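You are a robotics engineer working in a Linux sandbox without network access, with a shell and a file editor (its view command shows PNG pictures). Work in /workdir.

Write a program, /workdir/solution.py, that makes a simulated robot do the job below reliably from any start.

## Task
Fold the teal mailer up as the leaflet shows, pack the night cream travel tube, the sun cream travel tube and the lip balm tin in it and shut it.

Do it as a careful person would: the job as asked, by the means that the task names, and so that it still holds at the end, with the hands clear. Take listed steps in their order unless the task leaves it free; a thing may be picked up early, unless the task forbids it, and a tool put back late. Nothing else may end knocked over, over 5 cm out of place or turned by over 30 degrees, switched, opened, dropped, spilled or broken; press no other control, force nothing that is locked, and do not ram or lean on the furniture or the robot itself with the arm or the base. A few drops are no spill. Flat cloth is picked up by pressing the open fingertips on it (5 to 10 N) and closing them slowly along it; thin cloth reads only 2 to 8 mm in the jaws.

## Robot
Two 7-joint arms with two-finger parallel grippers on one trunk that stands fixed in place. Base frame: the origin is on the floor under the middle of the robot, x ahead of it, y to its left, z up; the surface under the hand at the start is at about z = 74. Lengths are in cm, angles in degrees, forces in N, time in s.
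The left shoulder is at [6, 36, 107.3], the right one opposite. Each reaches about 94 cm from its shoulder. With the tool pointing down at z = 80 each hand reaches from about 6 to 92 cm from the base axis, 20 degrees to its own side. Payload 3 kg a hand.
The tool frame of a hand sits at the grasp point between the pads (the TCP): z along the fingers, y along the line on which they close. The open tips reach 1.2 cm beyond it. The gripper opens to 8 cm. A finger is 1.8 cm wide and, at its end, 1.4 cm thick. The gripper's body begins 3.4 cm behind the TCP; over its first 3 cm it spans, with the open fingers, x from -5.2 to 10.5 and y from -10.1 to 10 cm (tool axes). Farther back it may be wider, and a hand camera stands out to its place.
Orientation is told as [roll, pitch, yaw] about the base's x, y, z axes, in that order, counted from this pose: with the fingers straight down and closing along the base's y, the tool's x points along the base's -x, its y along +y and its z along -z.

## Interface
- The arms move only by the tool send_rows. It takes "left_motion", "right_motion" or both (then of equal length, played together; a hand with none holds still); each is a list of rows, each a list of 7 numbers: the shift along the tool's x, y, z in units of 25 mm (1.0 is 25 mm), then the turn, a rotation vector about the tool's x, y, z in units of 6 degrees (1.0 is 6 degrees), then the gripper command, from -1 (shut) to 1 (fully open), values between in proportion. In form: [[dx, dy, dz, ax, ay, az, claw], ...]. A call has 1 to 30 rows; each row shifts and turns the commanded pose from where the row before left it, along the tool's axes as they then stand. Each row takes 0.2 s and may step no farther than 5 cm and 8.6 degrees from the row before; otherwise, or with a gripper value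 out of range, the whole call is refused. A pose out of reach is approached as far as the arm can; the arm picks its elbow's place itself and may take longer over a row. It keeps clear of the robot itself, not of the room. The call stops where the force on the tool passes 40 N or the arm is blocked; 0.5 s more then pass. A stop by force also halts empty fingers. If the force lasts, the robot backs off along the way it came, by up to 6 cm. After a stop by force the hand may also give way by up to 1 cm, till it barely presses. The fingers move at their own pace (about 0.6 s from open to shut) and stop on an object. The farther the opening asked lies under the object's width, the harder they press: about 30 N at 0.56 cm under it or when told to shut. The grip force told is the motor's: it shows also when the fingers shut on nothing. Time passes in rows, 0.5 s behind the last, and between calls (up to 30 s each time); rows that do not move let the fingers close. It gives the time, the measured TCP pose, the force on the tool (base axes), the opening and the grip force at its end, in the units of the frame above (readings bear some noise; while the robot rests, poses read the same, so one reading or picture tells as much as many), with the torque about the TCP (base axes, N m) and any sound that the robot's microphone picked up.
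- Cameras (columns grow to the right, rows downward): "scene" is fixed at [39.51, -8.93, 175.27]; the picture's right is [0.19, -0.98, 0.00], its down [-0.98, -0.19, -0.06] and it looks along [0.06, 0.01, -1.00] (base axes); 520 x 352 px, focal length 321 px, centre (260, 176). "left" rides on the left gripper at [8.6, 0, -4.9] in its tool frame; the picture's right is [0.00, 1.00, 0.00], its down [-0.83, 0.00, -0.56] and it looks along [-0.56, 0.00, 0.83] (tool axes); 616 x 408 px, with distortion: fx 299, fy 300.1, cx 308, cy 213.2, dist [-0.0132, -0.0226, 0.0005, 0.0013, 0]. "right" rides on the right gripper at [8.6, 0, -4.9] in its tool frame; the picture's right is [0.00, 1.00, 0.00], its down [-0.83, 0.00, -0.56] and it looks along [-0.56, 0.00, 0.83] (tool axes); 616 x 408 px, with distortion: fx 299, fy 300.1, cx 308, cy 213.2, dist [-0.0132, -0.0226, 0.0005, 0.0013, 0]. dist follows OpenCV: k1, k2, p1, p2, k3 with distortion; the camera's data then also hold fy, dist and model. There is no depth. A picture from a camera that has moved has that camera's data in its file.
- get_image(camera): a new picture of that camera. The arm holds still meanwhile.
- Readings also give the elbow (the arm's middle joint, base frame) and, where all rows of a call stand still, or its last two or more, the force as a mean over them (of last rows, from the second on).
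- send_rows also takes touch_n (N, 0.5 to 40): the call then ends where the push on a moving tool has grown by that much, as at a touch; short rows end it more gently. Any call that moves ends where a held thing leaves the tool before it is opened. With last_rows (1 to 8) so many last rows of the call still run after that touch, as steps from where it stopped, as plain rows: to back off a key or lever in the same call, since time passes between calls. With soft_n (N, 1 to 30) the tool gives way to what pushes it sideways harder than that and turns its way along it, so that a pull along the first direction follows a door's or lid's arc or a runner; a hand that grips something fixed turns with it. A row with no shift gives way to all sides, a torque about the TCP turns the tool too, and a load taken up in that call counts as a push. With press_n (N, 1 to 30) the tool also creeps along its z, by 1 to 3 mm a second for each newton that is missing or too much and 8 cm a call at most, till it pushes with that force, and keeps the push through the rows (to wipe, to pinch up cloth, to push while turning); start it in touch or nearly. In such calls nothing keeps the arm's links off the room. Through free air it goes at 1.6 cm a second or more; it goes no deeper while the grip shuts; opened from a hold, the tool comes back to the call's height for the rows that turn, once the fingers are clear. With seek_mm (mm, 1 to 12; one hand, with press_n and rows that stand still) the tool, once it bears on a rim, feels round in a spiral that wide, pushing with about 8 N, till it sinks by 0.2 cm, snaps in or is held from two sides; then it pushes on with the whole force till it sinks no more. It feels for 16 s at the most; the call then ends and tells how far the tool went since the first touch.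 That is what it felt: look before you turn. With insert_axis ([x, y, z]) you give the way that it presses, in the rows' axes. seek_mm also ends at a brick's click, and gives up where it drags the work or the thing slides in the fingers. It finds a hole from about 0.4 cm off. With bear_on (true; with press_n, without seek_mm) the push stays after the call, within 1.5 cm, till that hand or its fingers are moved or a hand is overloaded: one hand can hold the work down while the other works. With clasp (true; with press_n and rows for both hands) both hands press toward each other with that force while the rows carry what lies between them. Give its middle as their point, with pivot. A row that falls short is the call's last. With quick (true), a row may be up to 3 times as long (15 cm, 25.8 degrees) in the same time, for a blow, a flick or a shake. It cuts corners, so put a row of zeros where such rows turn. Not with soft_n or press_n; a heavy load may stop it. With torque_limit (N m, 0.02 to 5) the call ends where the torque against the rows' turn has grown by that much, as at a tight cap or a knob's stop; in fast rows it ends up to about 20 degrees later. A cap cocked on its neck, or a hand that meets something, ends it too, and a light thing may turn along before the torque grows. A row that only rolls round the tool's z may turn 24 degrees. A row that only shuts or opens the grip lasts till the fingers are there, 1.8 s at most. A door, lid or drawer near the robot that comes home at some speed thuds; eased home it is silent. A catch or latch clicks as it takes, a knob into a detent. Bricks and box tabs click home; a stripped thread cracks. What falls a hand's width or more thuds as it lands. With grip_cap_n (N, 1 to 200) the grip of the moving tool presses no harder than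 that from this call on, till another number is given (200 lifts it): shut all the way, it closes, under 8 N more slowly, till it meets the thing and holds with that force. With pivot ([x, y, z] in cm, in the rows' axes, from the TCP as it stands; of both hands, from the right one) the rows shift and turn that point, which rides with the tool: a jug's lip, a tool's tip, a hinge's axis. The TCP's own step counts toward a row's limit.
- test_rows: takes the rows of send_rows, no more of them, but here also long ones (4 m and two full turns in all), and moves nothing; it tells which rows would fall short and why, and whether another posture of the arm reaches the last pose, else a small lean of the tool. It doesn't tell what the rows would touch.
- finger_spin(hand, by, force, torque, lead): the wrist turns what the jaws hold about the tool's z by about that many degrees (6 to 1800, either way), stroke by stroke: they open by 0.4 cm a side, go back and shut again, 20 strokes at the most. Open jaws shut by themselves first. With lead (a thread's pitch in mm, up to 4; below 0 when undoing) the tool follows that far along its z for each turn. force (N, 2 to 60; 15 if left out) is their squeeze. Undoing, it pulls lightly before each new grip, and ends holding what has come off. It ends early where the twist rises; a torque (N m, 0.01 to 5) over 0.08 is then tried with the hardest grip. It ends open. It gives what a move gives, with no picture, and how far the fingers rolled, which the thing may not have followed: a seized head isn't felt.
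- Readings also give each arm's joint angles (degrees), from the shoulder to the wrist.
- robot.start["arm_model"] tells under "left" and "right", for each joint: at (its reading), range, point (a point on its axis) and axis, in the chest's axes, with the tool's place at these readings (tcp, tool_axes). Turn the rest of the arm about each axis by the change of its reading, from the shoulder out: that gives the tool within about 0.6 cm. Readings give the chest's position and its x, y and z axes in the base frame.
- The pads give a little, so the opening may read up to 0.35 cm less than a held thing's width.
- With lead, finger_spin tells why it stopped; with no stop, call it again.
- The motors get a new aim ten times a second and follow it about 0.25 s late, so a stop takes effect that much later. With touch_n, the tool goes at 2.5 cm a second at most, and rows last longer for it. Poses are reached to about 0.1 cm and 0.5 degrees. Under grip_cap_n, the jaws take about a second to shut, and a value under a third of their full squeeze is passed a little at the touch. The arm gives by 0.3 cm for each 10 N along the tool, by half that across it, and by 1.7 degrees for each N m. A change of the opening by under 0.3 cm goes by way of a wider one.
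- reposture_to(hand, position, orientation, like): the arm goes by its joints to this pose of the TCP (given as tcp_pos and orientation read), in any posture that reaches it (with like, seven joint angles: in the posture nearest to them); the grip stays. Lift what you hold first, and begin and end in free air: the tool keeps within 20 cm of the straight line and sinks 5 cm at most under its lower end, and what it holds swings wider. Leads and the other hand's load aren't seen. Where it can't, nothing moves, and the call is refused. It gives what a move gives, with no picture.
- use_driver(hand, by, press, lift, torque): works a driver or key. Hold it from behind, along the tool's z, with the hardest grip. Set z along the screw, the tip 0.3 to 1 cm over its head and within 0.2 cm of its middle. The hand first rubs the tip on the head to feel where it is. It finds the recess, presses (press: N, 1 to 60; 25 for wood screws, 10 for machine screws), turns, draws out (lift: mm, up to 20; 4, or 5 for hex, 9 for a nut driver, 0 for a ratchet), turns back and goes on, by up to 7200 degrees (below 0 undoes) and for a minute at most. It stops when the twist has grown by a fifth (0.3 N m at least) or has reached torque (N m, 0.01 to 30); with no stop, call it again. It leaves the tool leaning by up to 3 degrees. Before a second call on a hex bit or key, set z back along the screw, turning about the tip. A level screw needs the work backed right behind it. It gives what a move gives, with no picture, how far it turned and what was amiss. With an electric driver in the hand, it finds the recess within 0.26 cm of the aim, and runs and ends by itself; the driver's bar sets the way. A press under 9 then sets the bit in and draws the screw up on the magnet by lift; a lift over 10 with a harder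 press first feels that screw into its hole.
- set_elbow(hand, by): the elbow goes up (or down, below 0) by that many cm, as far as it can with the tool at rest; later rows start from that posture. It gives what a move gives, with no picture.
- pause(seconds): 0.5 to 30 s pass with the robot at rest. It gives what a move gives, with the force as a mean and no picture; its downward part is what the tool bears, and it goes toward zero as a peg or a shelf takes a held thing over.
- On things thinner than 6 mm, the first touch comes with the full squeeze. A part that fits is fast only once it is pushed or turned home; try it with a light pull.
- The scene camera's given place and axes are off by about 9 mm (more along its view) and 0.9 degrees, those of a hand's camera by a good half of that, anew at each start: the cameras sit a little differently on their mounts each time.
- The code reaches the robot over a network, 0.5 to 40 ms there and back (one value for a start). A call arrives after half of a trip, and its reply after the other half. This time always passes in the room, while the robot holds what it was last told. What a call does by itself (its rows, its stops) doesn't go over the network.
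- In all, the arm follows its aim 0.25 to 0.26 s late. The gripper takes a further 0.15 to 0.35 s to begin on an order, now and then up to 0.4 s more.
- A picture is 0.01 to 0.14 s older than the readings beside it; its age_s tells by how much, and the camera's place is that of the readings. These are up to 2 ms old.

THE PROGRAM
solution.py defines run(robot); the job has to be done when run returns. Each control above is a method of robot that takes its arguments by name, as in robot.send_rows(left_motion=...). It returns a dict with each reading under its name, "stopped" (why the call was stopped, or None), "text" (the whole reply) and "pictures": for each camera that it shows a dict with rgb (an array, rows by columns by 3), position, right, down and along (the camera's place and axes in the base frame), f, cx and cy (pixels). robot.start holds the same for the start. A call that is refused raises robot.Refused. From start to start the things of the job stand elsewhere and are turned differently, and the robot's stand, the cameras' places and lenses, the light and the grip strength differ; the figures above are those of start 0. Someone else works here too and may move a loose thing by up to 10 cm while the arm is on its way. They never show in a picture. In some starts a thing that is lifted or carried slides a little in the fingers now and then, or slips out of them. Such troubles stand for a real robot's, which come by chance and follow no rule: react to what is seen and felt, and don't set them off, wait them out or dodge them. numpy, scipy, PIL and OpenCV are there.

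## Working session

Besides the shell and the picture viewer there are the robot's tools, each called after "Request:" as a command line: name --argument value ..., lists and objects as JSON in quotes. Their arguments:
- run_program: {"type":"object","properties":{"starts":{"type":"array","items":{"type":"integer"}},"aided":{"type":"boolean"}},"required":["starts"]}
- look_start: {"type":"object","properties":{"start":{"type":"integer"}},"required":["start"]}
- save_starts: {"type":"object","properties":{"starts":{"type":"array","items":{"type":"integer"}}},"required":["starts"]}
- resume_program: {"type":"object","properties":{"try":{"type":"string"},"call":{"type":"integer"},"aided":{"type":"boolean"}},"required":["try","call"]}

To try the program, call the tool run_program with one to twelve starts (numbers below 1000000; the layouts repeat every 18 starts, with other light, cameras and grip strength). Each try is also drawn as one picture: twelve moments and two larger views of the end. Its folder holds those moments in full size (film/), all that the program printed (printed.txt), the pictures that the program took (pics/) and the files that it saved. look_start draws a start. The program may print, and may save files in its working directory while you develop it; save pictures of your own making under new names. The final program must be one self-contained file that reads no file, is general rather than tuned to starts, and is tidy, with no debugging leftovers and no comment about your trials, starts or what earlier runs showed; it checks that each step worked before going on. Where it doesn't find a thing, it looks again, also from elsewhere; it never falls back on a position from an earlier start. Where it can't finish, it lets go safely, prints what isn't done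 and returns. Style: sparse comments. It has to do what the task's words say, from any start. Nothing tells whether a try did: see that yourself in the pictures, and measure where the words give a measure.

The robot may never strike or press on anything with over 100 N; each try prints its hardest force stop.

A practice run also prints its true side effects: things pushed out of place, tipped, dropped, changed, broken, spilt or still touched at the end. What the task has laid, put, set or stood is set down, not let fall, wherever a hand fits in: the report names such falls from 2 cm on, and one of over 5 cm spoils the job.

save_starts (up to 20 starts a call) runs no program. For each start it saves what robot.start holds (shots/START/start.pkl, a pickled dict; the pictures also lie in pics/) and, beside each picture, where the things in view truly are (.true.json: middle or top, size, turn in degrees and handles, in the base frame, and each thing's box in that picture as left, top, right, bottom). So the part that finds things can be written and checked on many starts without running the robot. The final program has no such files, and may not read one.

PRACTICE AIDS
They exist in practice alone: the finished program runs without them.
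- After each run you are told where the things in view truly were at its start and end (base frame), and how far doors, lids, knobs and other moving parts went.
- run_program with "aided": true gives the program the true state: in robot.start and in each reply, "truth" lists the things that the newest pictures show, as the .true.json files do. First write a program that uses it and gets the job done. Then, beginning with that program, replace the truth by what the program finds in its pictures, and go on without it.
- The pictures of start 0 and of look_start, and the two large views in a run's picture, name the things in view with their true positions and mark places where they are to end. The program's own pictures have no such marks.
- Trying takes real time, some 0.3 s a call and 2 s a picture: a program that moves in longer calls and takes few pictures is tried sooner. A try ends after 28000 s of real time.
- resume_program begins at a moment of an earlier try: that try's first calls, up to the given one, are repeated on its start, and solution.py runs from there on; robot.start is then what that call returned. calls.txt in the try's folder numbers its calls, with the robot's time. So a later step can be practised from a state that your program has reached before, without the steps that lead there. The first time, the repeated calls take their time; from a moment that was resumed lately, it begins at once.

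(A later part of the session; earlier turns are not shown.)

```bash
cd /workdir && cat src/30_vision.py src/35_things.py src/40_slide.py
```

```text
class View:
    """A hand camera's picture; fix is the error of that camera's mount (turn, shift, focal scale)."""

    def __init__(self, hand, picture, width, fix):
        self.hand, self.fix, self.data = hand, fix, picture
        self.rgb = cv2.GaussianBlur(np.asarray(picture['rgb'], np.float32), (0, 0), .7)
        self.size = self.rgb.shape[1::-1]
        self.axes = np.column_stack([picture[k] for k in ('right', 'down', 'along')])
        self.free = np.zeros(self.rgb.shape[:2], np.uint8)
        self.free[4:-4, 4:-4] = 1
        for s in (1, -1):
            finger = [(x, s * (width / 2 + y), z) for x in (-1.5, 1.5) for y, z in ((-.5, 1.7), (2, 1.7), (3.4, -1.5), (3.4, -3), (-.5, -3))]
            self.paint(self.free, cv2.convexHull(np.float32(self.lens((np.array(finger) - CAMERA_AT) @ CAMERA_AXES))), 0)
        r, g, b = self.rgb.transpose(2, 0, 1)
        self.teal = ((g - r > .1 * (g + r) + 2) & (b - r > .04 * (b + r))).astype(np.uint8)
        self.solid = filled(self.teal)
        self.gap = distance(1 - self.solid) - distance(self.solid) + self.solid - .5

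    @staticmethod
    def paint(image, outline, value):
        cv2.fillPoly(image, [np.int32(np.clip(outline, -2000, 2000).reshape(-1, 2) * 16)], value, shift=4)

    def pose(self):
        return self.data['position'] + self.axes @ self.fix[3:6], self.axes @ from_rotvec(self.fix[:3])

    def lens(self, q):
        d = self.data
        x, y = (np.clip(q[..., i] / np.maximum(q[..., 2], 1e-3), -1.4, 1.4) for i in (0, 1))
        k1, k2, p1, p2, k3 = d.get('dist', np.zeros(5))
        rr = np.minimum(x * x + y * y, 2)
        k = (1 + rr * (k1 + rr * (k2 + rr * k3))) * (1 + self.fix[6] / 100)
        return np.stack([d['cx'] + d['f'] * (x * k + 2 * p1 * x * y + p2 * (rr + 2 * x * x)),
                         d['cy'] + d.get('fy', d['f']) * (y * k + 2 * p2 * x * y + p1 * (rr + 2 * y * y))], -1) - .5

    def project(self, points):
        at, axes = self.pose()
        return self.lens((points - at) @ axes)

    @staticmethod
    def sample(image, pixels):
        return map_coordinates(image, [pixels[..., 1], pixels[..., 0]], np.float32, order=1)

    def cast(self, pixels, z):
        """Where the rays through these pixels meet the height z."""
        d, (at, axes), k = self.data, self.pose(), 1 + self.fix[6] / 100
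        K = np.array([[d['f'] * k, 0, d['cx']], [0, d.get('fy', d['f']) * k, d['cy']], [0, 0, 1]])
        flat = cv2.undistortPoints(np.float64(pixels).reshape(-1, 1, 2) + .5, K, np.float64(d.get('dist', np.zeros(5))))[:, 0]
        rays = np.column_stack([flat, np.ones(len(flat))]) @ axes.T
        return at + rays * ((z - at[2]) / np.minimum(rays[:, 2], -.05))[:, None]


def distance(mask):
    return cv2.distanceTransform(np.uint8(mask), cv2.DIST_L2, cv2.DIST_MASK_PRECISE)


def disc(size):
    return cv2.getStructuringElement(cv2.MORPH_ELLIPSE, (size, size))


def filled(mask):
    mask = cv2.morphologyEx(mask, cv2.MORPH_CLOSE, disc(5))
    return cv2.drawContours(mask, cv2.findContours(mask, cv2.RETR_EXTERNAL, cv2.CHAIN_APPROX_SIMPLE)[0], -1, 1, -1)


def along_outline(outline, step=.6):
    corners = np.array(outline + outline[:1], float)
    return np.vstack([a + (b - a) * (np.arange(n)[:, None] + .5) / n
                      for a, b in zip(corners, corners[1:]) for n in [int(norm(b - a) / step) + 1]])


def inside_outline(outline, step=2.2):
    corners = np.float32(outline)
    spans = [np.arange(a + ((b - a) % step) / 2, b, step) for a, b in zip(corners.min(0), corners.max(0))]
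    return np.array([(x, y) for x in spans[0] for y in spans[1] if cv2.pointPolygonTest(corners, (float(x), float(y)), False) >= 0]).reshape(-1, 2)


CORNERS = {name: np.array(panel[3], float) for name, panel in PANELS.items()}
BORDERS = {name: along_outline(panel[3]) for name, panel in PANELS.items()}
FACES = {name: inside_outline(panel[3]) for name, panel in PANELS.items()}
CONTENTS = np.array(list(product((-7.5, 7.5), (-5.5, 5.5), (.3, 2.5))))


def spots(box, which, eye=None):
    """Points of the panels in the base frame; with eye, on the faces that are turned to it."""
    out = []
    for name, (R, t) in folded(box.angles).items():
        R, t = box.R @ R, box.world(t)
        z = .15 if eye is None else .3 * (R[:, 2] @ (eye - t) > 0)
        out.append(which[name] @ R[:, :2].T + z * R[:, 2] + t)
    return out


def drawn(view, box):
    panels = spots(box, CORNERS, view.pose()[0])
    pixels, image = view.project(np.vstack(panels)), np.zeros_like(view.free)
    for outline in np.split(pixels, np.cumsum([len(p) for p in panels])[:-1]):
        view.paint(image, outline, 1)
    return filled(image)


def mismatch(views, box, scale=None):
    """The share of the mailer's outline area on which pictures and model disagree; what lies in it may have any colour."""
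    wrong = area = 0
    for view in views:
        model = drawn(view, box)
        near = cv2.dilate(model, np.ones((61, 61))) if scale is None else np.ones_like(model)
        if box.angle(('top', -1)) > 60:
            view.paint(near, cv2.convexHull(np.float32(view.project(box.world(CONTENTS)))), 0)
        wrong += np.minimum(abs(view.gap[((model ^ view.solid) & view.free & near) > 0]) / 3, 1).sum()
        area += (model & view.free).sum()
    return wrong / (scale or max(area, 1))


def search(views, box, reach, turns, step):
    """The place within reach where most of the model falls on teal."""
    grid = np.arange(-reach, reach + .01, step)
    shifts = np.array([(x, y, 0) for x in grid for y in grid])
    best = (-np.inf, box)
    for turn in turns:
        turned = box.turned(box.origin, turn)
        points, score = np.vstack(spots(turned, FACES))[None] + shifts[:, None], 0
        for view in views:
            pixels = np.clip(view.project(points), 0, np.subtract(view.size, 1)).astype(int)
            score = score + np.where(view.free, view.solid, .6)[pixels[..., 1], pixels[..., 0]].mean(1)
        score = score - 2e-4 * np.linalg.norm(shifts, axis=1) - 2e-5 * abs(turn)
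        best = max(best, (score.max(), turned.moved(shifts[score.argmax()])), key=lambda b: b[0])
    return best[1]


def scan(views, box, names):
    """Tries each crease through its whole range."""
    for name in names:
        now = box.angles.get(name, 0)
        tries = [box.bent({name: a}) for a in [now, *range(-15, 125, 15)]]
        box = min(tries, key=lambda b: mismatch(views, b, 1) + .6 * abs(b.angles[name] - now))
    return box


def refine(views, box, names=(), fixes=(), widths=(8, 5, 3, 2, 1.2, .8, .8, .8), height=0):
    """Lays the model's outline on the pictures'; fixes are camera errors to be found along with it."""
    start = np.r_[box.origin, box.yaw, [box.angles.get(n, 0) for n in names], np.ravel(fixes)]
    prior = np.r_[start[:4 + len(names)], np.zeros(7 * len(fixes))]
    spread = np.r_[20, 20, max(height, 1e-3), 30, [8] * len(names), [.6, .6, .6, .6, .6, .6, .3] * len(fixes)]

    def made(p):
        for fix, new in zip(fixes, p[4 + len(names):].reshape(-1, 7)):
            fix[:] = new
        return Frame(p[:3], p[3], {**box.angles, **dict(zip(names, p[4:]))})

    def pixels(b):
        return [v.project(np.vstack(spots(b, BORDERS, v.pose()[0]))) for v in views]

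    p = start
    for width in widths:
        b = made(p)
        used = [(v.sample(distance(drawn(v, b)), uv) < 1.7) & (v.sample(v.free, uv) > .99) for v, uv in zip(views, pixels(b))]

        def misses(q):
            return np.concatenate([v.sample(v.gap, uv[u]) for v, uv, u in zip(views, pixels(made(q)), used)])

        r = misses(p)
        steps = np.minimum(spread / 8, np.r_[.1, .1, .1, .3, np.ones(len(p) - 4)])
        J = np.column_stack([(misses(p + d) - r) / d.sum() for d in np.diag(steps)])
        w = .3 / (1 + (r / width) ** 2) ** 2
        p = p - np.linalg.solve(J.T @ (w[:, None] * J) + np.diag(spread ** -2.), J.T @ (w * r) + (p - prior) / spread ** 2)
    box = made(p)
    box.fit = float(np.mean(abs(r) < 1.5)) if len(r) > 40 else 0
    return box


def locate(views, box, names=()):
    """The mailer's place and the angles of the named creases, starting from where it is thought to be."""
    found = refine(views, box, names)
    if found.fit < .85 or mismatch(views, found) > .01:
        coarse = search(views, search(views, box, 13.5, range(-48, 49, 8), 1.5), 1.5, range(-6, 7, 3), .5)
        for start in (found, refine(views, coarse, widths=(5, 3, 2, 1.2))):
            other = refine(views, scan(views, start, names), names)
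            found = min(found, other, key=lambda b: mismatch(views, b, 1))
    found.misfit = mismatch(views, found)
    return found


def best_fit(views, guesses, names):
    """The best of the guesses once refined; where none fits well, the best of a wider search."""
    found = min((refine(views, guess, names) for guess in guesses), key=lambda box: mismatch(views, box, 1))
    if found.fit < .8 or mismatch(views, found) > .012:
        found = min(found, locate(views, found, names), key=lambda box: mismatch(views, box, 1))
    found.misfit = mismatch(views, found)
    return found


class Table:
    """The near edge of the table top and the room on it, told by the colour around the blank."""
    STEP, CORNER = .25, vec(15, -80)

    def __init__(self, views, box, items):
        self.z = box.origin[2]
        cells = np.stack(np.meshgrid(np.arange(380), np.arange(640), indexing='ij'), -1) * self.STEP + self.CORNER
        points, bare, seen = np.dstack([cells, np.full(cells.shape[:2], self.z)]), 0, 0
        for view in views:
            off = distance(1 - drawn(view, box))
            ring = (off > 8) & (off < 45) & (view.free > 0)
            if ring.sum() > 2000:
                tint = np.log(cv2.GaussianBlur(view.rgb, (0, 0), 1) + 8)
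                tint -= np.median(tint[ring], 0)
                alike = np.linalg.norm(tint - tint.mean(2, keepdims=True), axis=2) < .05
                pixels = view.project(points)
                shown = view.sample(view.free, pixels) > .5
                bare, seen = bare + shown * view.sample(np.uint8(alike), pixels), seen + shown
        parts = cv2.connectedComponentsWithStats(cv2.morphologyEx(np.uint8(bare > .45 * seen), cv2.MORPH_OPEN, disc(7)))
        top = np.isin(parts[1], 1 + np.flatnonzero(parts[2][1:, cv2.CC_STAT_AREA] * self.STEP ** 2 > 150))
        loose = np.zeros(top.shape, np.uint8)
        for outline in spots(box, CORNERS):
            View.paint(loose, self.cell(outline)[:, ::-1], 1)
        loose = cv2.dilate(loose, disc(7))
        for item in items:
            cv2.circle(loose, np.int32(self.cell(item.origin)[::-1]), int(8 / self.STEP), 1, -1)
        first = top.argmax(0)
        use = np.flatnonzero((first > 3) & (abs(cells[0, :, 1]) < 45))
        use = use[(loose[first[use] - 3, use] == 0) & (seen[first[use] - 3, use] > 0)]
        if len(use) < 60:
            raise Trouble('the table edge was not found')
        slope, x = siegelslopes(cells[first[use], use, 0] - self.STEP / 2, cells[0, use, 1])
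        self.edge = Frame((x, 0, self.z), -np.degrees(np.arctan(slope)))
        before = self.edge.local(points)[..., 0] < 1
        clear = cv2.morphologyEx(top | loose | before, cv2.MORPH_CLOSE, disc(15))
        self.clear, self.support = distance(clear) * self.STEP, distance(clear & ~before) * self.STEP

    def cell(self, p):
        return (np.asarray(p)[..., :2] - self.CORNER) / self.STEP

    def room(self, points, standing=False):
        """The distance to the nearest fixed thing or table end; with standing, also to the near edge."""
        cells = self.cell(points).reshape(-1, 2)
        return map_coordinates(self.support if standing else self.clear, cells.T, order=1)


def ring(radius, centre, u, v):
    return [centre + radius * (u * cos(a) + v * sin(a)) for a in range(0, 360, 20)]


def golden(r, g, b):
    return r - b > .27 * (r + b) + 3


def violet(r, g, b):
    return b - g > .1 * (b + g) + 3


# The coloured part of each item, lying with its cap towards x; the colour test; the width in the jaws.
TUBE = np.array(ring(1.25, vec(2.9, 0, 1.27), Y, Z)[:10] + [(-5, -1.9, .1), (-5, 1.9, .1)])
TIN = np.array(ring(2.2, .1 * Z, X, Y) + ring(2.2, 1.75 * Z, X, Y))
ITEMS = {'lip balm tin': (TIN, golden, 4.3), 'sun cream tube': (TUBE, golden, 2.9), 'night cream tube': (TUBE, violet, 2.9)}
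AREAS = {'lip balm tin': 15, 'sun cream tube': 22, 'night cream tube': 22}


def coloured(view, name):
    r, g, b = view.rgb.transpose(2, 0, 1)
    return filled(cv2.morphologyEx(np.uint8(ITEMS[name][1](r, g, b) & (r > g) & (view.free > 0)), cv2.MORPH_OPEN, disc(3)))


def shape(points):
    """The convex outline of points seen from above, its middle and the heading of its long axis."""
    outline = cv2.convexHull(np.float32(points[:, :2]))
    m = cv2.moments(outline)
    return outline, vec(m['m10'], m['m01'], 0) / max(m['m00'], 1e-6), heading((m['mu20'] - m['mu02'], 2 * m['mu11'])) / 2


def sightings(view, name, floor):
    """The places at which coloured patches could be this item, with their likeness."""
    model, eye, z = ITEMS[name][0], view.pose()[0], floor + 1
    inside = cv2.erode(view.free, disc(5))
    for contour in cv2.findContours(coloured(view, name), cv2.RETR_EXTERNAL, cv2.CHAIN_APPROX_NONE)[0]:
        pixels = contour[:, 0]
        if cv2.contourArea(contour) < 120 or not inside[pixels[:, 1], pixels[:, 0]].all():
            continue
        seen, middle, axis = shape(view.cast(pixels, z))
        options = []
        for yaw in (axis, axis + 180) if model is TUBE else (0,):
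            item = Frame(middle + floor * Z, yaw)
            for _ in range(4):
                rays = item.world(model) - eye
                outline, centre, long = shape(eye + rays * ((z - eye[2]) / rays[:, 2])[:, None])
                item = item.moved(middle - centre).turned(middle, wrap(2 * (axis - long)) / 2 if model is TUBE else 0)
            both = cv2.intersectConvexConvex(seen, outline)[0]
            item.likeness = both / (cv2.contourArea(seen) + cv2.contourArea(outline) - both)
            item.range = norm(item.origin - eye) ** 2 / (eye[2] - floor)
            options.append((view.sample(view.rgb[..., 2], view.project(item.world([(4.2, 0, 1.6), (4.6, 0, 1.6)]))).mean(), item))
        yield max(options, key=lambda option: option[0])[1]


def find_item(views, name, floor):
    found = [item for view in views for item in sightings(view, name, floor) if item.likeness > .77 and item.origin[0] < 84]
    return max(found, key=lambda item: item.likeness - item.range / 300, default=None)


# Places on the right half of the flat blank where a finger can push: x, y, outward heading.
RIM = [(7, -11.1, -90), (14.2, -8.4, 0), (18.3, -5.17, -87), (20.8, 0, 0), (18.3, 5.17, 87), (14.2, 8.4, 0),
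       (12.75, 17.8, 0), (10.9, 20.5, 69), (7.7, 24.4, 0), (4.5, 27, 90)]
RIM += [(-x, y, 180 - a) for x, y, a in RIM]
MIDDLE = vec(0, 5.5, 0)


def centred(middle, yaw):
    return Frame(middle - rot(Z, yaw) @ MIDDLE, yaw)


def between(a, b, t):
    return centred((1 - t) * a.world(MIDDLE) + t * b.world(MIDDLE), a.yaw + t * wrap(b.yaw - a.yaw))


def pusher(h, frames, place, table):
    """The heading of the camera for this hand at a rim place; None where it has no room or reach."""
    x, y, a = place
    tips = np.array([f.world(vec(x, y, 0) + 1.4 * level(a)) for f in frames])
    reach = np.linalg.norm(tips[:, :2] - (6, 36 * SIDE[h]), axis=1)
    if table.room(tips).min() < 1.8 or reach.min() < 28 or reach.max() > 78:
        return None
    camera = a if abs(wrap(frames[1].yaw + a - 90 * SIDE[h])) < 100 else a + 180
    corners = vec(x, y, 0) + 1.4 * level(a) + np.array([(10, 0, 0), (3, 10, 0), (3, -10, 0), (-3, 10, 0), (-3, -10, 0)]) @ rot(Z, camera).T
    return camera if min(table.room(f.world(corners)).min() for f in frames) > .3 else None


def push_places(box, goal, table):
    """The two rim places from which the blank is best pushed to goal, with their cost."""
    frames = [between(box, goal, t) for t in (0, .5, 1)]
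    rooms = [table.room(np.vstack(spots(between(box, goal, t), CORNERS))).min() for t in np.linspace(0, 1, 7)]
    best = (np.inf, None)
    if min(rooms) < min(rooms[0] - .1, 2):
        return best
    shift, spin, radius = goal.world(MIDDLE) - box.world(MIDDLE), np.radians(wrap(goal.yaw - box.yaw)), 13.5
    loads = [unit(np.r_[(shift @ f.R)[:2], radius * spin]) for f in frames]
    usable = [[(*place, camera) for place in RIM if (camera := pusher(h, frames, place, table)) is not None] for h in SIDE]
    for left, right in product(*usable):
        ends = np.array([f.world([[*left[:2], 0], [*right[:2], 0]]) for f in frames])
        span = norm(ends[0, 0] - ends[0, 1])
        slant = max(abs(wrap(heading(a - b) - 90)) for a, b in ends)
        if span < 22 or slant > 75:
            continue
        for cone in (3, 10, 17, 24, 31):
            pushes = [(vec(x, y, 0) - MIDDLE, -level(a + c)) for x, y, a, _ in (left, right) for c in (-cone, cone)]
            A = np.array([[f[0], f[1], np.cross(p, f)[2] / radius] for p, f in pushes]).T
            fits = [nnls(A, w) for w in loads]
            if max(r for _, r in fits) < .02:
                cost = cone + max(slant - 50, 0) + 8 * max(x.sum() for x, _ in fits) + 30 * (span < 26)
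                best = min(best, (cost, {'left': left, 'right': right}), key=lambda b: b[0])
                break
    return best


def plan_push(box, goal, table):
    """The next stroke: the blank is turned where there is most room, then brought to goal."""
    turn, now, end = wrap(goal.yaw - box.yaw), box.world(MIDDLE), goal.world(MIDDLE)
    aside = end + max(49 - end[0], 0) * X
    plans = []
    for most in (60, 45, 30, 15, 0):
        part = np.clip(turn, -most, most)
        for to in (end if abs(turn - part) < 4 else aside, vec(aside[0], *now[1:]), now):
            if abs(part) > 3 or norm(to - now) > (3 if to is not end else .2):
                cost, places = push_places(box, centred(to, box.yaw + part), table)
                plans.append((cost + .6 * abs(turn - part) + 15 * (to is not end) + norm(to - end), centred(to, box.yaw + part), places))
    cost, to, places = min(plans, key=lambda plan: plan[0], default=(0, None, None))
    if places is None:
        raise Trouble('there is no room to push the blank')
    return to, places


def push_blank(H, box, goal, places):
    """Two fingertips, just clear of the table, push the flat blank by its rim."""
    def poses(t, off, z):
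        f = between(box, goal, t)
        return {h: f.put(vec(x, y, z[h]) + (off + .88) * level(a), lean(level(camera)), 0) for h, (x, y, a, camera) in places.items()}

    hover = {h: .4 for h in SIDE}
    high, low = poses(0, 1, {h: 9 for h in SIDE}), poses(0, 1, hover)
    H.move({h: [high[h], *eased(*low[h])] for h in SIDE})
    n = int(np.ceil(max(norm(poses(1, 0, hover)[h][0] - poses(0, 0, hover)[h][0]) for h in SIDE) / 3))
    for i, (t, off) in enumerate([(0, 1), (0, 1), (0, 0)] + [(i / n, 0) for i in range(1, n + 1)]):
        heights = {h: box.local(H.point(h))[2] for h in SIDE}
        if any(heights[h] > .22 and H.force(h)[2] > 2.5 for h in SIDE):
            log('   riding at', t, heights)  #DBG
            break
        for h in SIDE:
            hover[h] -= (.9 if i == 0 else .4) * (heights[h] - .115 - .02 * max(H.force(h)[2] - 1, 0))
        if not H.move({h: [p] for h, p in poses(t, off, hover).items()}, step=.55 if off == 0 else .08, may_stop=True):
            break
    H.away({h: 9 * Z for h in SIDE})
```

```bash
cd /workdir && cat src/50_walls.py src/60_ears.py src/70_sides.py src/75_pack.py src/80_lid.py
```

```text
def hold(H, h, box, p, R, width, force, up=10):
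    """Presses the card to the table."""
    p = vec(*p)
    H.go(h, box.put(p + up * Z, R, width, TRAIL), *eased(*box.put(p + .3 * Z, R, width, TRAIL)))
    H.go(h, box.put(p - .08 * Z, R, width, TRAIL), step=.05, may_stop=True)
    H.press(h, force)
    st(H, 'pressed', box, [h])  #DBG
    H.go(h, (H.aim[h][0] + .017 * H.force(h) * (1, 1, 0), H.aim[h][1], None), may_stop=True, **H.pressing(h, force))
    H.press(h, force, 2)


def arc(out, a, r, x=0):
    """The place on the outside of the front or back wall, raised by a, at r from its crease."""
    return out * (5.65 + r * cos(a) + .15 * sin(a)) + x * X + Z * (.15 + r * sin(a) - .15 * cos(a))


def fold_front(H, box):
    """The wall juts out over the table edge; a finger gets under it and folds it well past upright."""
    near = np.interp(box.origin[0], [39.3, 43.7], [1, 0])
    tilt, radius, depth = 33 - 18 * near, 4.6 + .25 * near, 1.9 + 1.3 * near
    H.go('right', *[box.put((0, -5.65 - r, z), lean(-Y, t), 4, LEAD)
                    for r, z, t in ((7.3, 8, .7 * tilt), (7.3, -depth, .75 * tilt), (radius, -depth, tilt))])
    hold(H, 'left', box, (0, 1.3, .3), lean(Y, 33), 8, 16)
    st(H, 'under', box)  #DBG
    way = [box.put(arc(-Y, a, np.interp(a, [0, 40, 140], [radius, 4.55, 4.4])),
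                   lean(-Y, np.interp(a, [0, 30, 70, 140], [tilt + 2, 42 - 22 * near, 43, 42])), 4, LEAD) for a in range(0, 144, 6)]
    H.go('right', box.put((0, -5.65 - radius, -1), lean(-Y, tilt), 4, LEAD), *way[:5], step=.25)
    st(H, 'front begun', box)  #DBG
    H.go('right', *way[5:], step=1)
    st(H, 'front over', box)  #DBG
    H.go('right', *way[:11:-2], box.put((0, -10, 9), lean(-Y, 25), 4, LEAD))
    H.away({'left': 12 * Z})
    H.away({'left': box.R @ vec(-20, 0, 8)})


def pinch_front(H, h, box, x, tilt=0, depth=2.6):
    """Grips the front wall at x, which must be off the thumb notch, as a finger would wedge in that."""
    R, y = lean(-SIDE[h] * X, tilt), -5.65 - max(1.05, 3 * cos(box.angle('front')))
    H.go(h, box.put((x - 4 * SIDE[h], y - 1, 17), R, 5), box.put((x, y, 10), R, 5), box.put((x, y, 5.6 - depth), R, 5))
    H.go(h, box.put((x, -5.65, 5.6 - depth), R, 3), step=.5)
    H.stay(h, 4, 0)
    if not .08 < H.width(h) < .9:
        raise Trouble('the front wall is not alone between the fingers')


def hold_front(H, h, box, x, tilt=25, depth=2.6):
    pinch_front(H, h, box, x, tilt, depth)
    H.press(h, 10, 6)
    st(H, 'hold', box, [h])  #DBG


def tipped(box, pose, point, axis, deg):
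    """A pose turned about a line of the mailer's frame."""
    c, R = box.world(point), rot(box.R @ axis, deg)
    return c + R @ (pose[0] - c), R @ pose[1], None


def swung(box, pose, crease, deg):
    return tipped(box, pose, (0, crease, .15), X, deg)


def release_front(H, h, box, loose, lift=.5):
    """A loose wall is led back before the fingers open, so that it does not shove the blank."""
    back = 16 * loose
    H.go(h, swung(box, (H.aim[h][0] + lift * Z, H.aim[h][1]), -5.65, back), turn=4, may_stop=True)
    st(H, 'led', box, [h])  #DBG
    H.stay(h, 3, 4)
    st(H, 'let go', box, [h])  #DBG
    H.away({h: rot(box.R @ X, back) @ Z * 10})


def drag(H, box, goal, loose):
    """Slides the mailer to goal by its front wall."""
    pinch_front(H, 'left', box, -2.6)
    grip = box.local(H.aim['left'][0]), box.R.T @ H.aim['left'][1]
    turn, n = wrap(goal.yaw - box.yaw), 2 + int(abs(wrap(goal.yaw - box.yaw)) / 4.5 + norm(goal.origin - box.origin) / 4)
    frames = [Frame(box.origin + (goal.origin - box.origin) * t, box.yaw + turn * t) for t in np.linspace(0, 1, n)]
    H.go('left', *[f.put(grip[0] + .25 * Z, grip[1], 0, 0 * Z) for f in frames], goal.put(*grip, 0, 0 * Z))
    st(H, 'dragged', goal, ['left'])  #DBG
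    release_front(H, 'left', goal, loose, 0)


def fold_back(H, box):
    """The left hand tips the blank on its side so that a right finger gets under the tuck, which levers the back wall over."""
    angles = np.arange(max(box.angle('back') - 14, 5.3), 140, 4.)
    way = [box.put(arc(Y, a, np.interp(a, [6, 25, 85, 125], [19.4, 19.8, 19.5, 17]), np.interp(a, [45, 115], [-3.5, 4])),
                   lean(-Y, -np.interp(a, [6, 45, 85, 136], [50, 40, 32, 22])), 0, TRAIL) for a in angles]
    p, R, _ = way[0]
    p = p + box.R @ Y * 3.6
    H.go('right', (p + 12 * Z, R, 0), (p, R, 0))
    if box.angle('back') < 15:
        pinch_front(H, 'left', box, -5, 30, 2.6)
        low = swung(box, H.aim['left'], -5.65, 92 - box.angle('front'))
        H.go('left', low, *[tipped(box, low, (14.5, 0, 0), Y, a) for a in (7, 15)], turn=4)
        st(H, 'tipped', box)  #DBG
        log('   torque', vec(*H.read['left_ft_torque']) @ box.R, [(k[12:], v['centre']) for k, v in things(H).items() if 'tuck' in k or 'wing' in k])  #DBG
        H.go('right', way[0], step=1)
        H.go('left', tipped(box, low, (14.5, 0, 0), Y, 7), (low[0] + .2 * Z, *low[1:]), turn=4)
        st(H, 'lowered', box)  #DBG
        H.stay('left', 3, 4)
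        st(H, 'opened', box)  #DBG
        H.away({'left': box.R @ vec(-2, -3, 10)})
        st(H, 'away', box)  #DBG
    hold(H, 'left', box, (-15, -1.5, .3), lean(-X, 33), 4.5, 14, up=14)
    st(H, 'under', box)  #DBG
    H.go('right', *way, miss=12)
    H.stay('right', 14)
    st(H, 'back over', box)  #DBG
    reached = np.argmin([norm(p - H.aim['right'][0]) for p, _, _ in way])
    H.go('right', *[pose for pose, a in zip(way, angles[:reached]) if a > 58][::-2], box.put((-2, 21, 19), lean(-Y, -25), 0, TRAIL))
    H.away({'left': box.R @ vec(-4, 0, 12)})


def back_ear_way(box, s):
    """The outer finger of the open hand sweeps the ear round while the hand swings clear of the lid."""
    way, wall = [], box.angle('back')
    flat = (5.3, min(4.77 + (3.05 * cos(wall) - 1.15) / sin(wall), 1.3 + 9 * cos(wall) / sin(wall)), 3.2, 90, 8, 18, 2.6)
    for x, y, z, swing, tilt, roll, width in (
            (14.2, 9.6, 9, 0, 30, 6, 4), (13.3, 9.3, 2.3, 0, 30, 6, 4), (13.2, 5.6, 2.3, 5, 28, 8, 4), (12.6, 4.1, 2.4, 25, 24, 10, 4),
            (11.5, 3.1, 2.5, 50, 14, 10, 4), (9.9, 2.8, 2.6, 75, 6, 10, 2.6), (8.2, 3.0, 2.7, 90, 5, 13, 2.6), (6.1, 3.8, 2.8, 90, 6, 18, 2.6),
            *[flat] * 12, (6.3, 3.6, 3, 90, 6, 18, 2.6), (9.5, 3, 3, 90, 5, 10, 2.6), (10, 2.5, 9, 90, 4, 5, 2.6)):
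        R = lean(vec(s * cos(swing), -sin(swing), 0), tilt, -s * roll)
        way.append(box.put((s * x, y, z), R, width, vec(0, -s * width / 2, 1.23)))
    return way


def front_ear_way(box, s):
    """The shut fingers sweep the ear round almost to the front wall and keep it there a while."""
    way = [vec(9, -5.65) + 3.4 * vec(cos(e), sin(e)) + vec(sin(e), -cos(e)) * (.15 + 1.4 * abs(sin(e)) + .9 * abs(cos(e))) for e in range(0, 166, 15)]
    start, end = way[0] - (0, 1.8), vec(11.8, -2.4)
    low = [across(box, s, *p, 2.9, 25, 0, 0) for p in (start, *way, *[way[-1]] * 12, way[9], way[7], end)]
    return [across(box, s, *start, 9.9, 25, 0, 0), *low, across(box, s, *end, 9.9, 25, 0, 0)]


def across(box, s, x, y, z, tilt, width, edge):
    """Fingers closing across a side wall; the point is edge inwards of the middle between their tips."""
    return box.put((s * x, y, z), lean(-Y, 0, -s * tilt), width, vec(0, s * edge, 1.23))


def raise_way(box, s, angles):
    return [across(box, s, 9.33 + 10.8 * cos(a) + .15 * sin(a), np.interp(a, [20, 70], [-3.1, -1.5]),
                   .15 + 10.8 * sin(a) - .15 * cos(a), np.interp(a, [8, 30], [25, 35]), 0, 1.4) for a in angles]


def lift_side(H, h, box):
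    """The holder tips the box back so that a finger gets under the flat side, which is then raised."""
    s, holder = -SIDE[h], OTHER[h]
    H.away({holder: .35 * Z})
    flat = H.aim[holder]
    H.go(holder, *[swung(box, flat, 5.65, -a) for a in (7, 14, 20, 26)])
    st(H, 'tipped', box)  #DBG
    H.go(h, *[across(box, s, x, -3.1, z, tilt, 0, 1.4) for x, z, tilt in ((23, 9, 25), (23, 1.6, 25), (20.4, 1.6, 25), (19.9, 2, 28))])
    H.go(holder, *[swung(box, flat, 5.65, -a) for a in (20, 14, 7, 0)])
    H.press(holder, 10, 5)
    st(H, 'caught', box)  #DBG
    H.go(h, *raise_way(box, s, (16, 24, 32, 45, 60, 75, 90, 100)), step=1.5)
    st(H, 'lifted', box)  #DBG


def raise_side(H, h, box):
    """Raises a side that already stands ajar."""
    s = -SIDE[h]
    H.go(h, across(box, s, 22, -2.5, 15, 20, 0, 1.4), *eased(*across(box, s, 22.8, -3.1, 2.8, 30, 0, 1.4)))
    H.go(h, *raise_way(box, s, (16, 24, 35, 45, 60, 75, 90)), step=1.5)
    st(H, 'raised', box)  #DBG


def seat_side(H, h, box):
    """The fingers hold the inner wall over its slots, barely squeezing, and the palm presses the tabs home."""
    s, clicks = -SIDE[h], H.clicks + 2
    H.go(h, *[across(box, s, 9.85, -1.5, 1.8, 0, width, -width / 2) for width in (3.2, 2.4)], step=.2, may_stop=True)
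    for squeeze in (2.5, 1.5, 2.5, 1.5):
        H.go(h, across(box, s, 9.05, -1.5, 1.75, 0, 1.6, 0), step=.25, may_stop=True)
        H.stay(h, 3, 0, grip_cap_n=7.5, may_stop=True)
        sw(H, 'closed', box, h)  #DBG
        for _ in range(3):
            H.stay(h, 3, 0, grip_cap_n=200, may_stop=True)
            sw(H, 'pinched', box, h)  #DBG
            if H.width(h) < 1.05:
                break
            H.away({h: .2 * Z}, may_stop=True)
        if H.width(h) < .15:
            raise Trouble('the side wall is not between the fingers')
        H.stay(h, 2, 0, grip_cap_n=squeeze, may_stop=True)
        sw(H, 'held', box, h)  #DBG
        H.press(h, 14, may_stop=True)
        sw(H, 'pressed', box, h)  #DBG
        H.stay(h, 2, 1.35, grip_cap_n=200, may_stop=True)
        H.press(h, 18, 5, may_stop=True)
        sw(H, 'seated', box, h)  #DBG
        if H.clicks >= clicks:
            H.press(h, 20, 4, may_stop=True)
            sw(H, 'home', box, h)  #DBG
            return
        H.away({h: Z})


def roll_side(H, h, box):
    """Raises a side and rolls its inner wall over the ears."""
    s, wall = -SIDE[h], box.angle(('outer', -SIDE[h]))
    if box.angle(('top', s)) + box.angle(('inner', s)) > 60:
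        wall = min(wall, 62) - 6
        over = [across(box, s, 9.33 + r * cos(a) + .2 * sin(a), -1.5, .15 + r * sin(a) - .2 * cos(a), np.interp(a, [45, 88], [42, 17]), 4, -2)
                for a, r in ((wall + 15, 18), (wall, 9), (wall, 4.9), (60, 4.9), (75, 4.8), (88, 4.7))]
        H.go(h, *over[:2])
        over = over[2:]
    else:
        (raise_side if wall > 24 else lift_side)(H, h, box)
        over = [across(box, s, 9.2 + r * cos(a) + .2 * sin(a), -1.5, 5.95 + r * sin(a) - .2 * cos(a), tilt, w, w / 2 + 1.4)
                for a, r, tilt, w in ((105, 4.7, 35, 0), (120, 4.6, 32, 2), (135, 4.6, 28, 4), (150, 4.6, 22, 4))]
        over.append(across(box, s, 10, -1.5, 5.6, 17, 4, -2))
    H.go(h, *over, *[across(box, s, x, -1.5, z, tilt, 4, -2) for x, z, tilt in ((9.7, 4.6, 12), (9.6, 3.6, 6), (9.8, 1.8, 0))], step=1)
    st(H, 'rolled', box)  #DBG
    try:
        seat_side(H, h, box)
    finally:
        H.stay(h, 2, 4, grip_cap_n=200, may_stop=True)
    H.away({h: 9 * Z})


def brace(H, box):
    """The level left hand draws the left back ear forward, which sets the back wall upright, and bears on both left ears.

    It eases back at the end, as a wall that leans in blocks the side."""
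    corner, wall = vec(-.9, -3.4, 1.23), box.angle('back')
    first = 5.65 + 5.25 * cos(wall) - 2.2 * sin(wall)

    def pose(x, y, z):
        return box.put((-x, y, z), lean(X, -82) @ rot(Z, -np.interp(y, [3.4, 5], [0, 4])), 6.8, corner)

    H.go('left', box.put((-30, -6, 23), lean(-Y), 6.8), pose(17, first, 12), pose(14, first, 6.5), pose(8.1, first, 6.5))
    H.press('left', 6, 9)
    st(H, 'touch', box, ['left'], corner)  #DBG
    for y in (*np.linspace(first, 3.1, 2 + int(abs(first - 3.1)))[1:], 3.45):
        z = box.local(H.point('left', corner))[2]
        H.go('left', pose(8.1, y, z), step=.15, **H.pressing('left', 6))
        st(H, 'drawn', box, ['left'], corner)  #DBG
    H.press('left', 16, 8)
    st(H, 'braced', box, ['left'], corner)  #DBG


# Where each item is to lie in the box, in the order of packing.
SLOTS = {'lip balm tin': (0, -2.9), 'sun cream tube': (3.95, .2), 'night cream tube': (-3.95, .2)}


def spine(name, item):
    return item.world(np.outer(np.linspace(-4, 4, 5) * (ITEMS[name][0] is TUBE), X))


def apart(a, b):
    return float(np.linalg.norm(np.atleast_2d(a)[:, None, :2] - np.atleast_2d(b)[:, :2], axis=2).min())


def grip_pose(h, name, item, others):
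    """A tube is gripped across its middle, the tin so that the fingers have most room."""
    if ITEMS[name][0] is TUBE:
        middle = 180 - 76 * SIDE[h]
        return item.world((.3, 0, 1.85)), lean(level(middle + np.clip(wrap(item.yaw - middle), -155, 155)))

    def room(a):
        return min(apart([item.origin + s * 4.2 * level(a + 90) for s in (1, -1)], others), 5) - abs(a - 180) / 200

    return item.world((0, 0, 1.85)), lean(level(max((180, 140, 220, 100, 260), key=room)))


def parking_place(name, item, others, sweep, table):
    """The nearest place on the item's side where it is out of the way."""
    side, first = np.sign(item.origin[1]), max(table.edge.origin[0] + 8, 46)
    places = np.array([(x, side * y, table.z) for x in np.arange(first, 70) for y in np.arange(37, 54)])
    costs = [norm(p - item.origin) + 9 * max(7 - room, 0) + 9 * max(33 - apart(p, sweep), 0)
             + 9 * max(9 - apart(spine(name, Frame(p, 180)), others), 0) + .5 * abs(p[0] - 56)
             for p, room in zip(places, table.room(places, standing=True))]
    return Frame(places[np.argmin(costs)], 180)


def seat(view, name):
    """The picture row at which the coloured part of the held item begins."""
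    u, v = int(view.data['cx']), int(view.data['cy'])
    rows = ITEMS[name][1](*view.rgb[v:, u - 12:u + 12].transpose(2, 0, 1)).mean(1) > .5
    return int(np.argmax(np.convolve(rows, np.ones(12), 'valid')))


def covered(view, box, name):
    """The places in the box, a ninth of a square centimetre each, that show the colour of this item."""
    places = np.array([(x / 3, y / 3, 1.4) for x in range(-25, 26) for y in range(-15, 17)])
    return places[view.sample(coloured(view, name), view.project(box.world(places))) > .5]


def free_slot(name, taken):
    x, y = SLOTS[name]
    return min((x, -x, 0), key=lambda x: max((abs(taken[:, 0] - x) < 1.2).sum(), 25)), y


def lid_point(along, deep, angle):
    """A place on the lid, seen from the side; angle counts from upright."""
    return vec(0, 5.65, 5.65) + along * vec(0, -sin(angle), cos(angle)) - deep * vec(0, cos(angle), sin(angle))


def fold_wing(H, h, box):
    """The hand reaches in from the side, sweeps the wing round and pinches it flat against the lid."""
    s = -SIDE[h]

    def pose(x, y, width=3.4, z=12.4):
        return box.put((s * x, y, z), lean(s * X, 72), width, LEAD + vec(0, width / 2 * s, 0))

    sweep = [(8.2 + 3.6 * cos(w) + .15 * sin(w), 6.9 - 3.6 * sin(w) + .15 * cos(w)) for w in (0, 20, 40, 60, 80)]
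    H.go(h, pose(18, 10, z=18), pose(15, 10), pose(11.8, 10))
    H.go(h, *[pose(x, y) for x, y in [*sweep, (8.3, 2.8), (7.4, 2.5), (5.4, 2.5)]], step=1.2)
    H.go(h, pose(5.4, 3.9, 2.2), step=.4)
    H.go(h, pose(5.4, 5.65, 0), step=.4)
    H.stay(h, 5)
    st(H, 'wing pinched', box)  #DBG
    H.go(h, pose(5.4, 3.2), step=.4)
    H.go(h, pose(6, 2.8), pose(13, 2.8), pose(18, 2.8, z=18), step=1.5)


def fold_tuck(H, box):
    """The right hand grips the tuck by its corner, creases it and brings the lid halfway down."""
    def pose(lid, fold, width=0, back=0):
        turn, R = rot(X, lid + fold), lean(X, 68)
        return box.put(lid_point(10.95, 0, lid) + turn @ (vec(5.6, 0, 2.1) - back * R[:, 2]), turn @ R, width)

    lid, fold = (box.angle(name) * (abs(box.angle(name)) > 9) for name in ('lid', 'tuck'))
    H.go('right', pose(lid, fold, 6.5, 9), pose(lid, fold, 6.5))
    H.stay('right', 4, 0)
    if not .08 < H.width('right') < .9:
        raise Trouble('the tuck is not between the fingers')
    H.press('right', 5, 5)
    st(H, 'tuck held', box, ['right'])  #DBG
    way = ((0, 26), (0, 52), (2, 76), (10, 55), (20, 42), (30, 36), (40, 32), (48, 28))
    H.go('right', *[pose(a, b) for a, b in way if a > lid or fold < 20], step=1, turn=5)
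    st(H, 'tuck carried', box, ['right'])  #DBG


def shut_lid(H, box, held):
    """The left hand backs the box and presses the lid, while a right finger steers the tuck in behind the front wall."""
    def press(angle, back=0):
        slope = 90 - angle + np.degrees(np.arcsin((.15 - .2 * cos(angle) + 1.3 * sin(angle)) / 8))
        return box.put(vec(-.7, 5.7, 4.35) + back * vec(0, .65, .76), rot(X, -slope) @ lean(-X, 12), 8, TIP + 4 * Y)

    def push(angle, fold, radius, off=0):
        p = lid_point(10.95 + radius * cos(fold) + (.15 + off) * sin(fold), radius * sin(fold) - (.15 + off) * cos(fold), angle)
        return box.put(p + vec(-1.3, np.interp(angle, [58, 68], [.3, 0]), 0), lean(-Y, np.interp(angle + fold, [110, 170], [10, 35])), 0, LEAD)

    H.go('left', press(64, 8), press(50, 2))
    H.go('left', press(52), step=1)
    st(H, 'lid met', box)  #DBG
    if held:
        H.stay('right', 3, 4)
        H.away({'right': Z - 9 * H.aim['right'][1][:, 2]})
    H.go('left', press(55), step=1)
    aside = box.origin + vec(-6, -26, 30), lean(-Y)
    H.go('right', (*aside, 0), miss=np.inf)
    H.straighten('right', *aside)
    H.go('right', box.put((12, -14, 21), lean(-Y, 10), 0), box.put((-1, -12, 18), lean(-Y, 10), 0), push(55, 35, 3.9, 2))
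    st(H, 'at tuck', box)  #DBG
    H.go('right', *[push(55, fold, r) for fold, r in ((50, 3.8), (65, 3.65), (80, 3.5), (95, 3.35), (116, 3.2))], step=1)
    st(H, 'tuck pushed', box)  #DBG
    for angle, fold, r in ((59, 116, 3.1), (63, 115, 3), (68, 111, 2.6), (73, 107, 2.2)):
        H.move({'right': [push(angle, fold, r)], 'left': [press(angle)]}, step=1)
        st(H, 'down', box)  #DBG
    H.away({'right': box.R @ vec(0, -5, 3)})
    H.go('left', press(80), press(86), press(91), step=.5, turn=3)
    st(H, 'shut', box)  #DBG
    H.go('left', press(91, 6))
```

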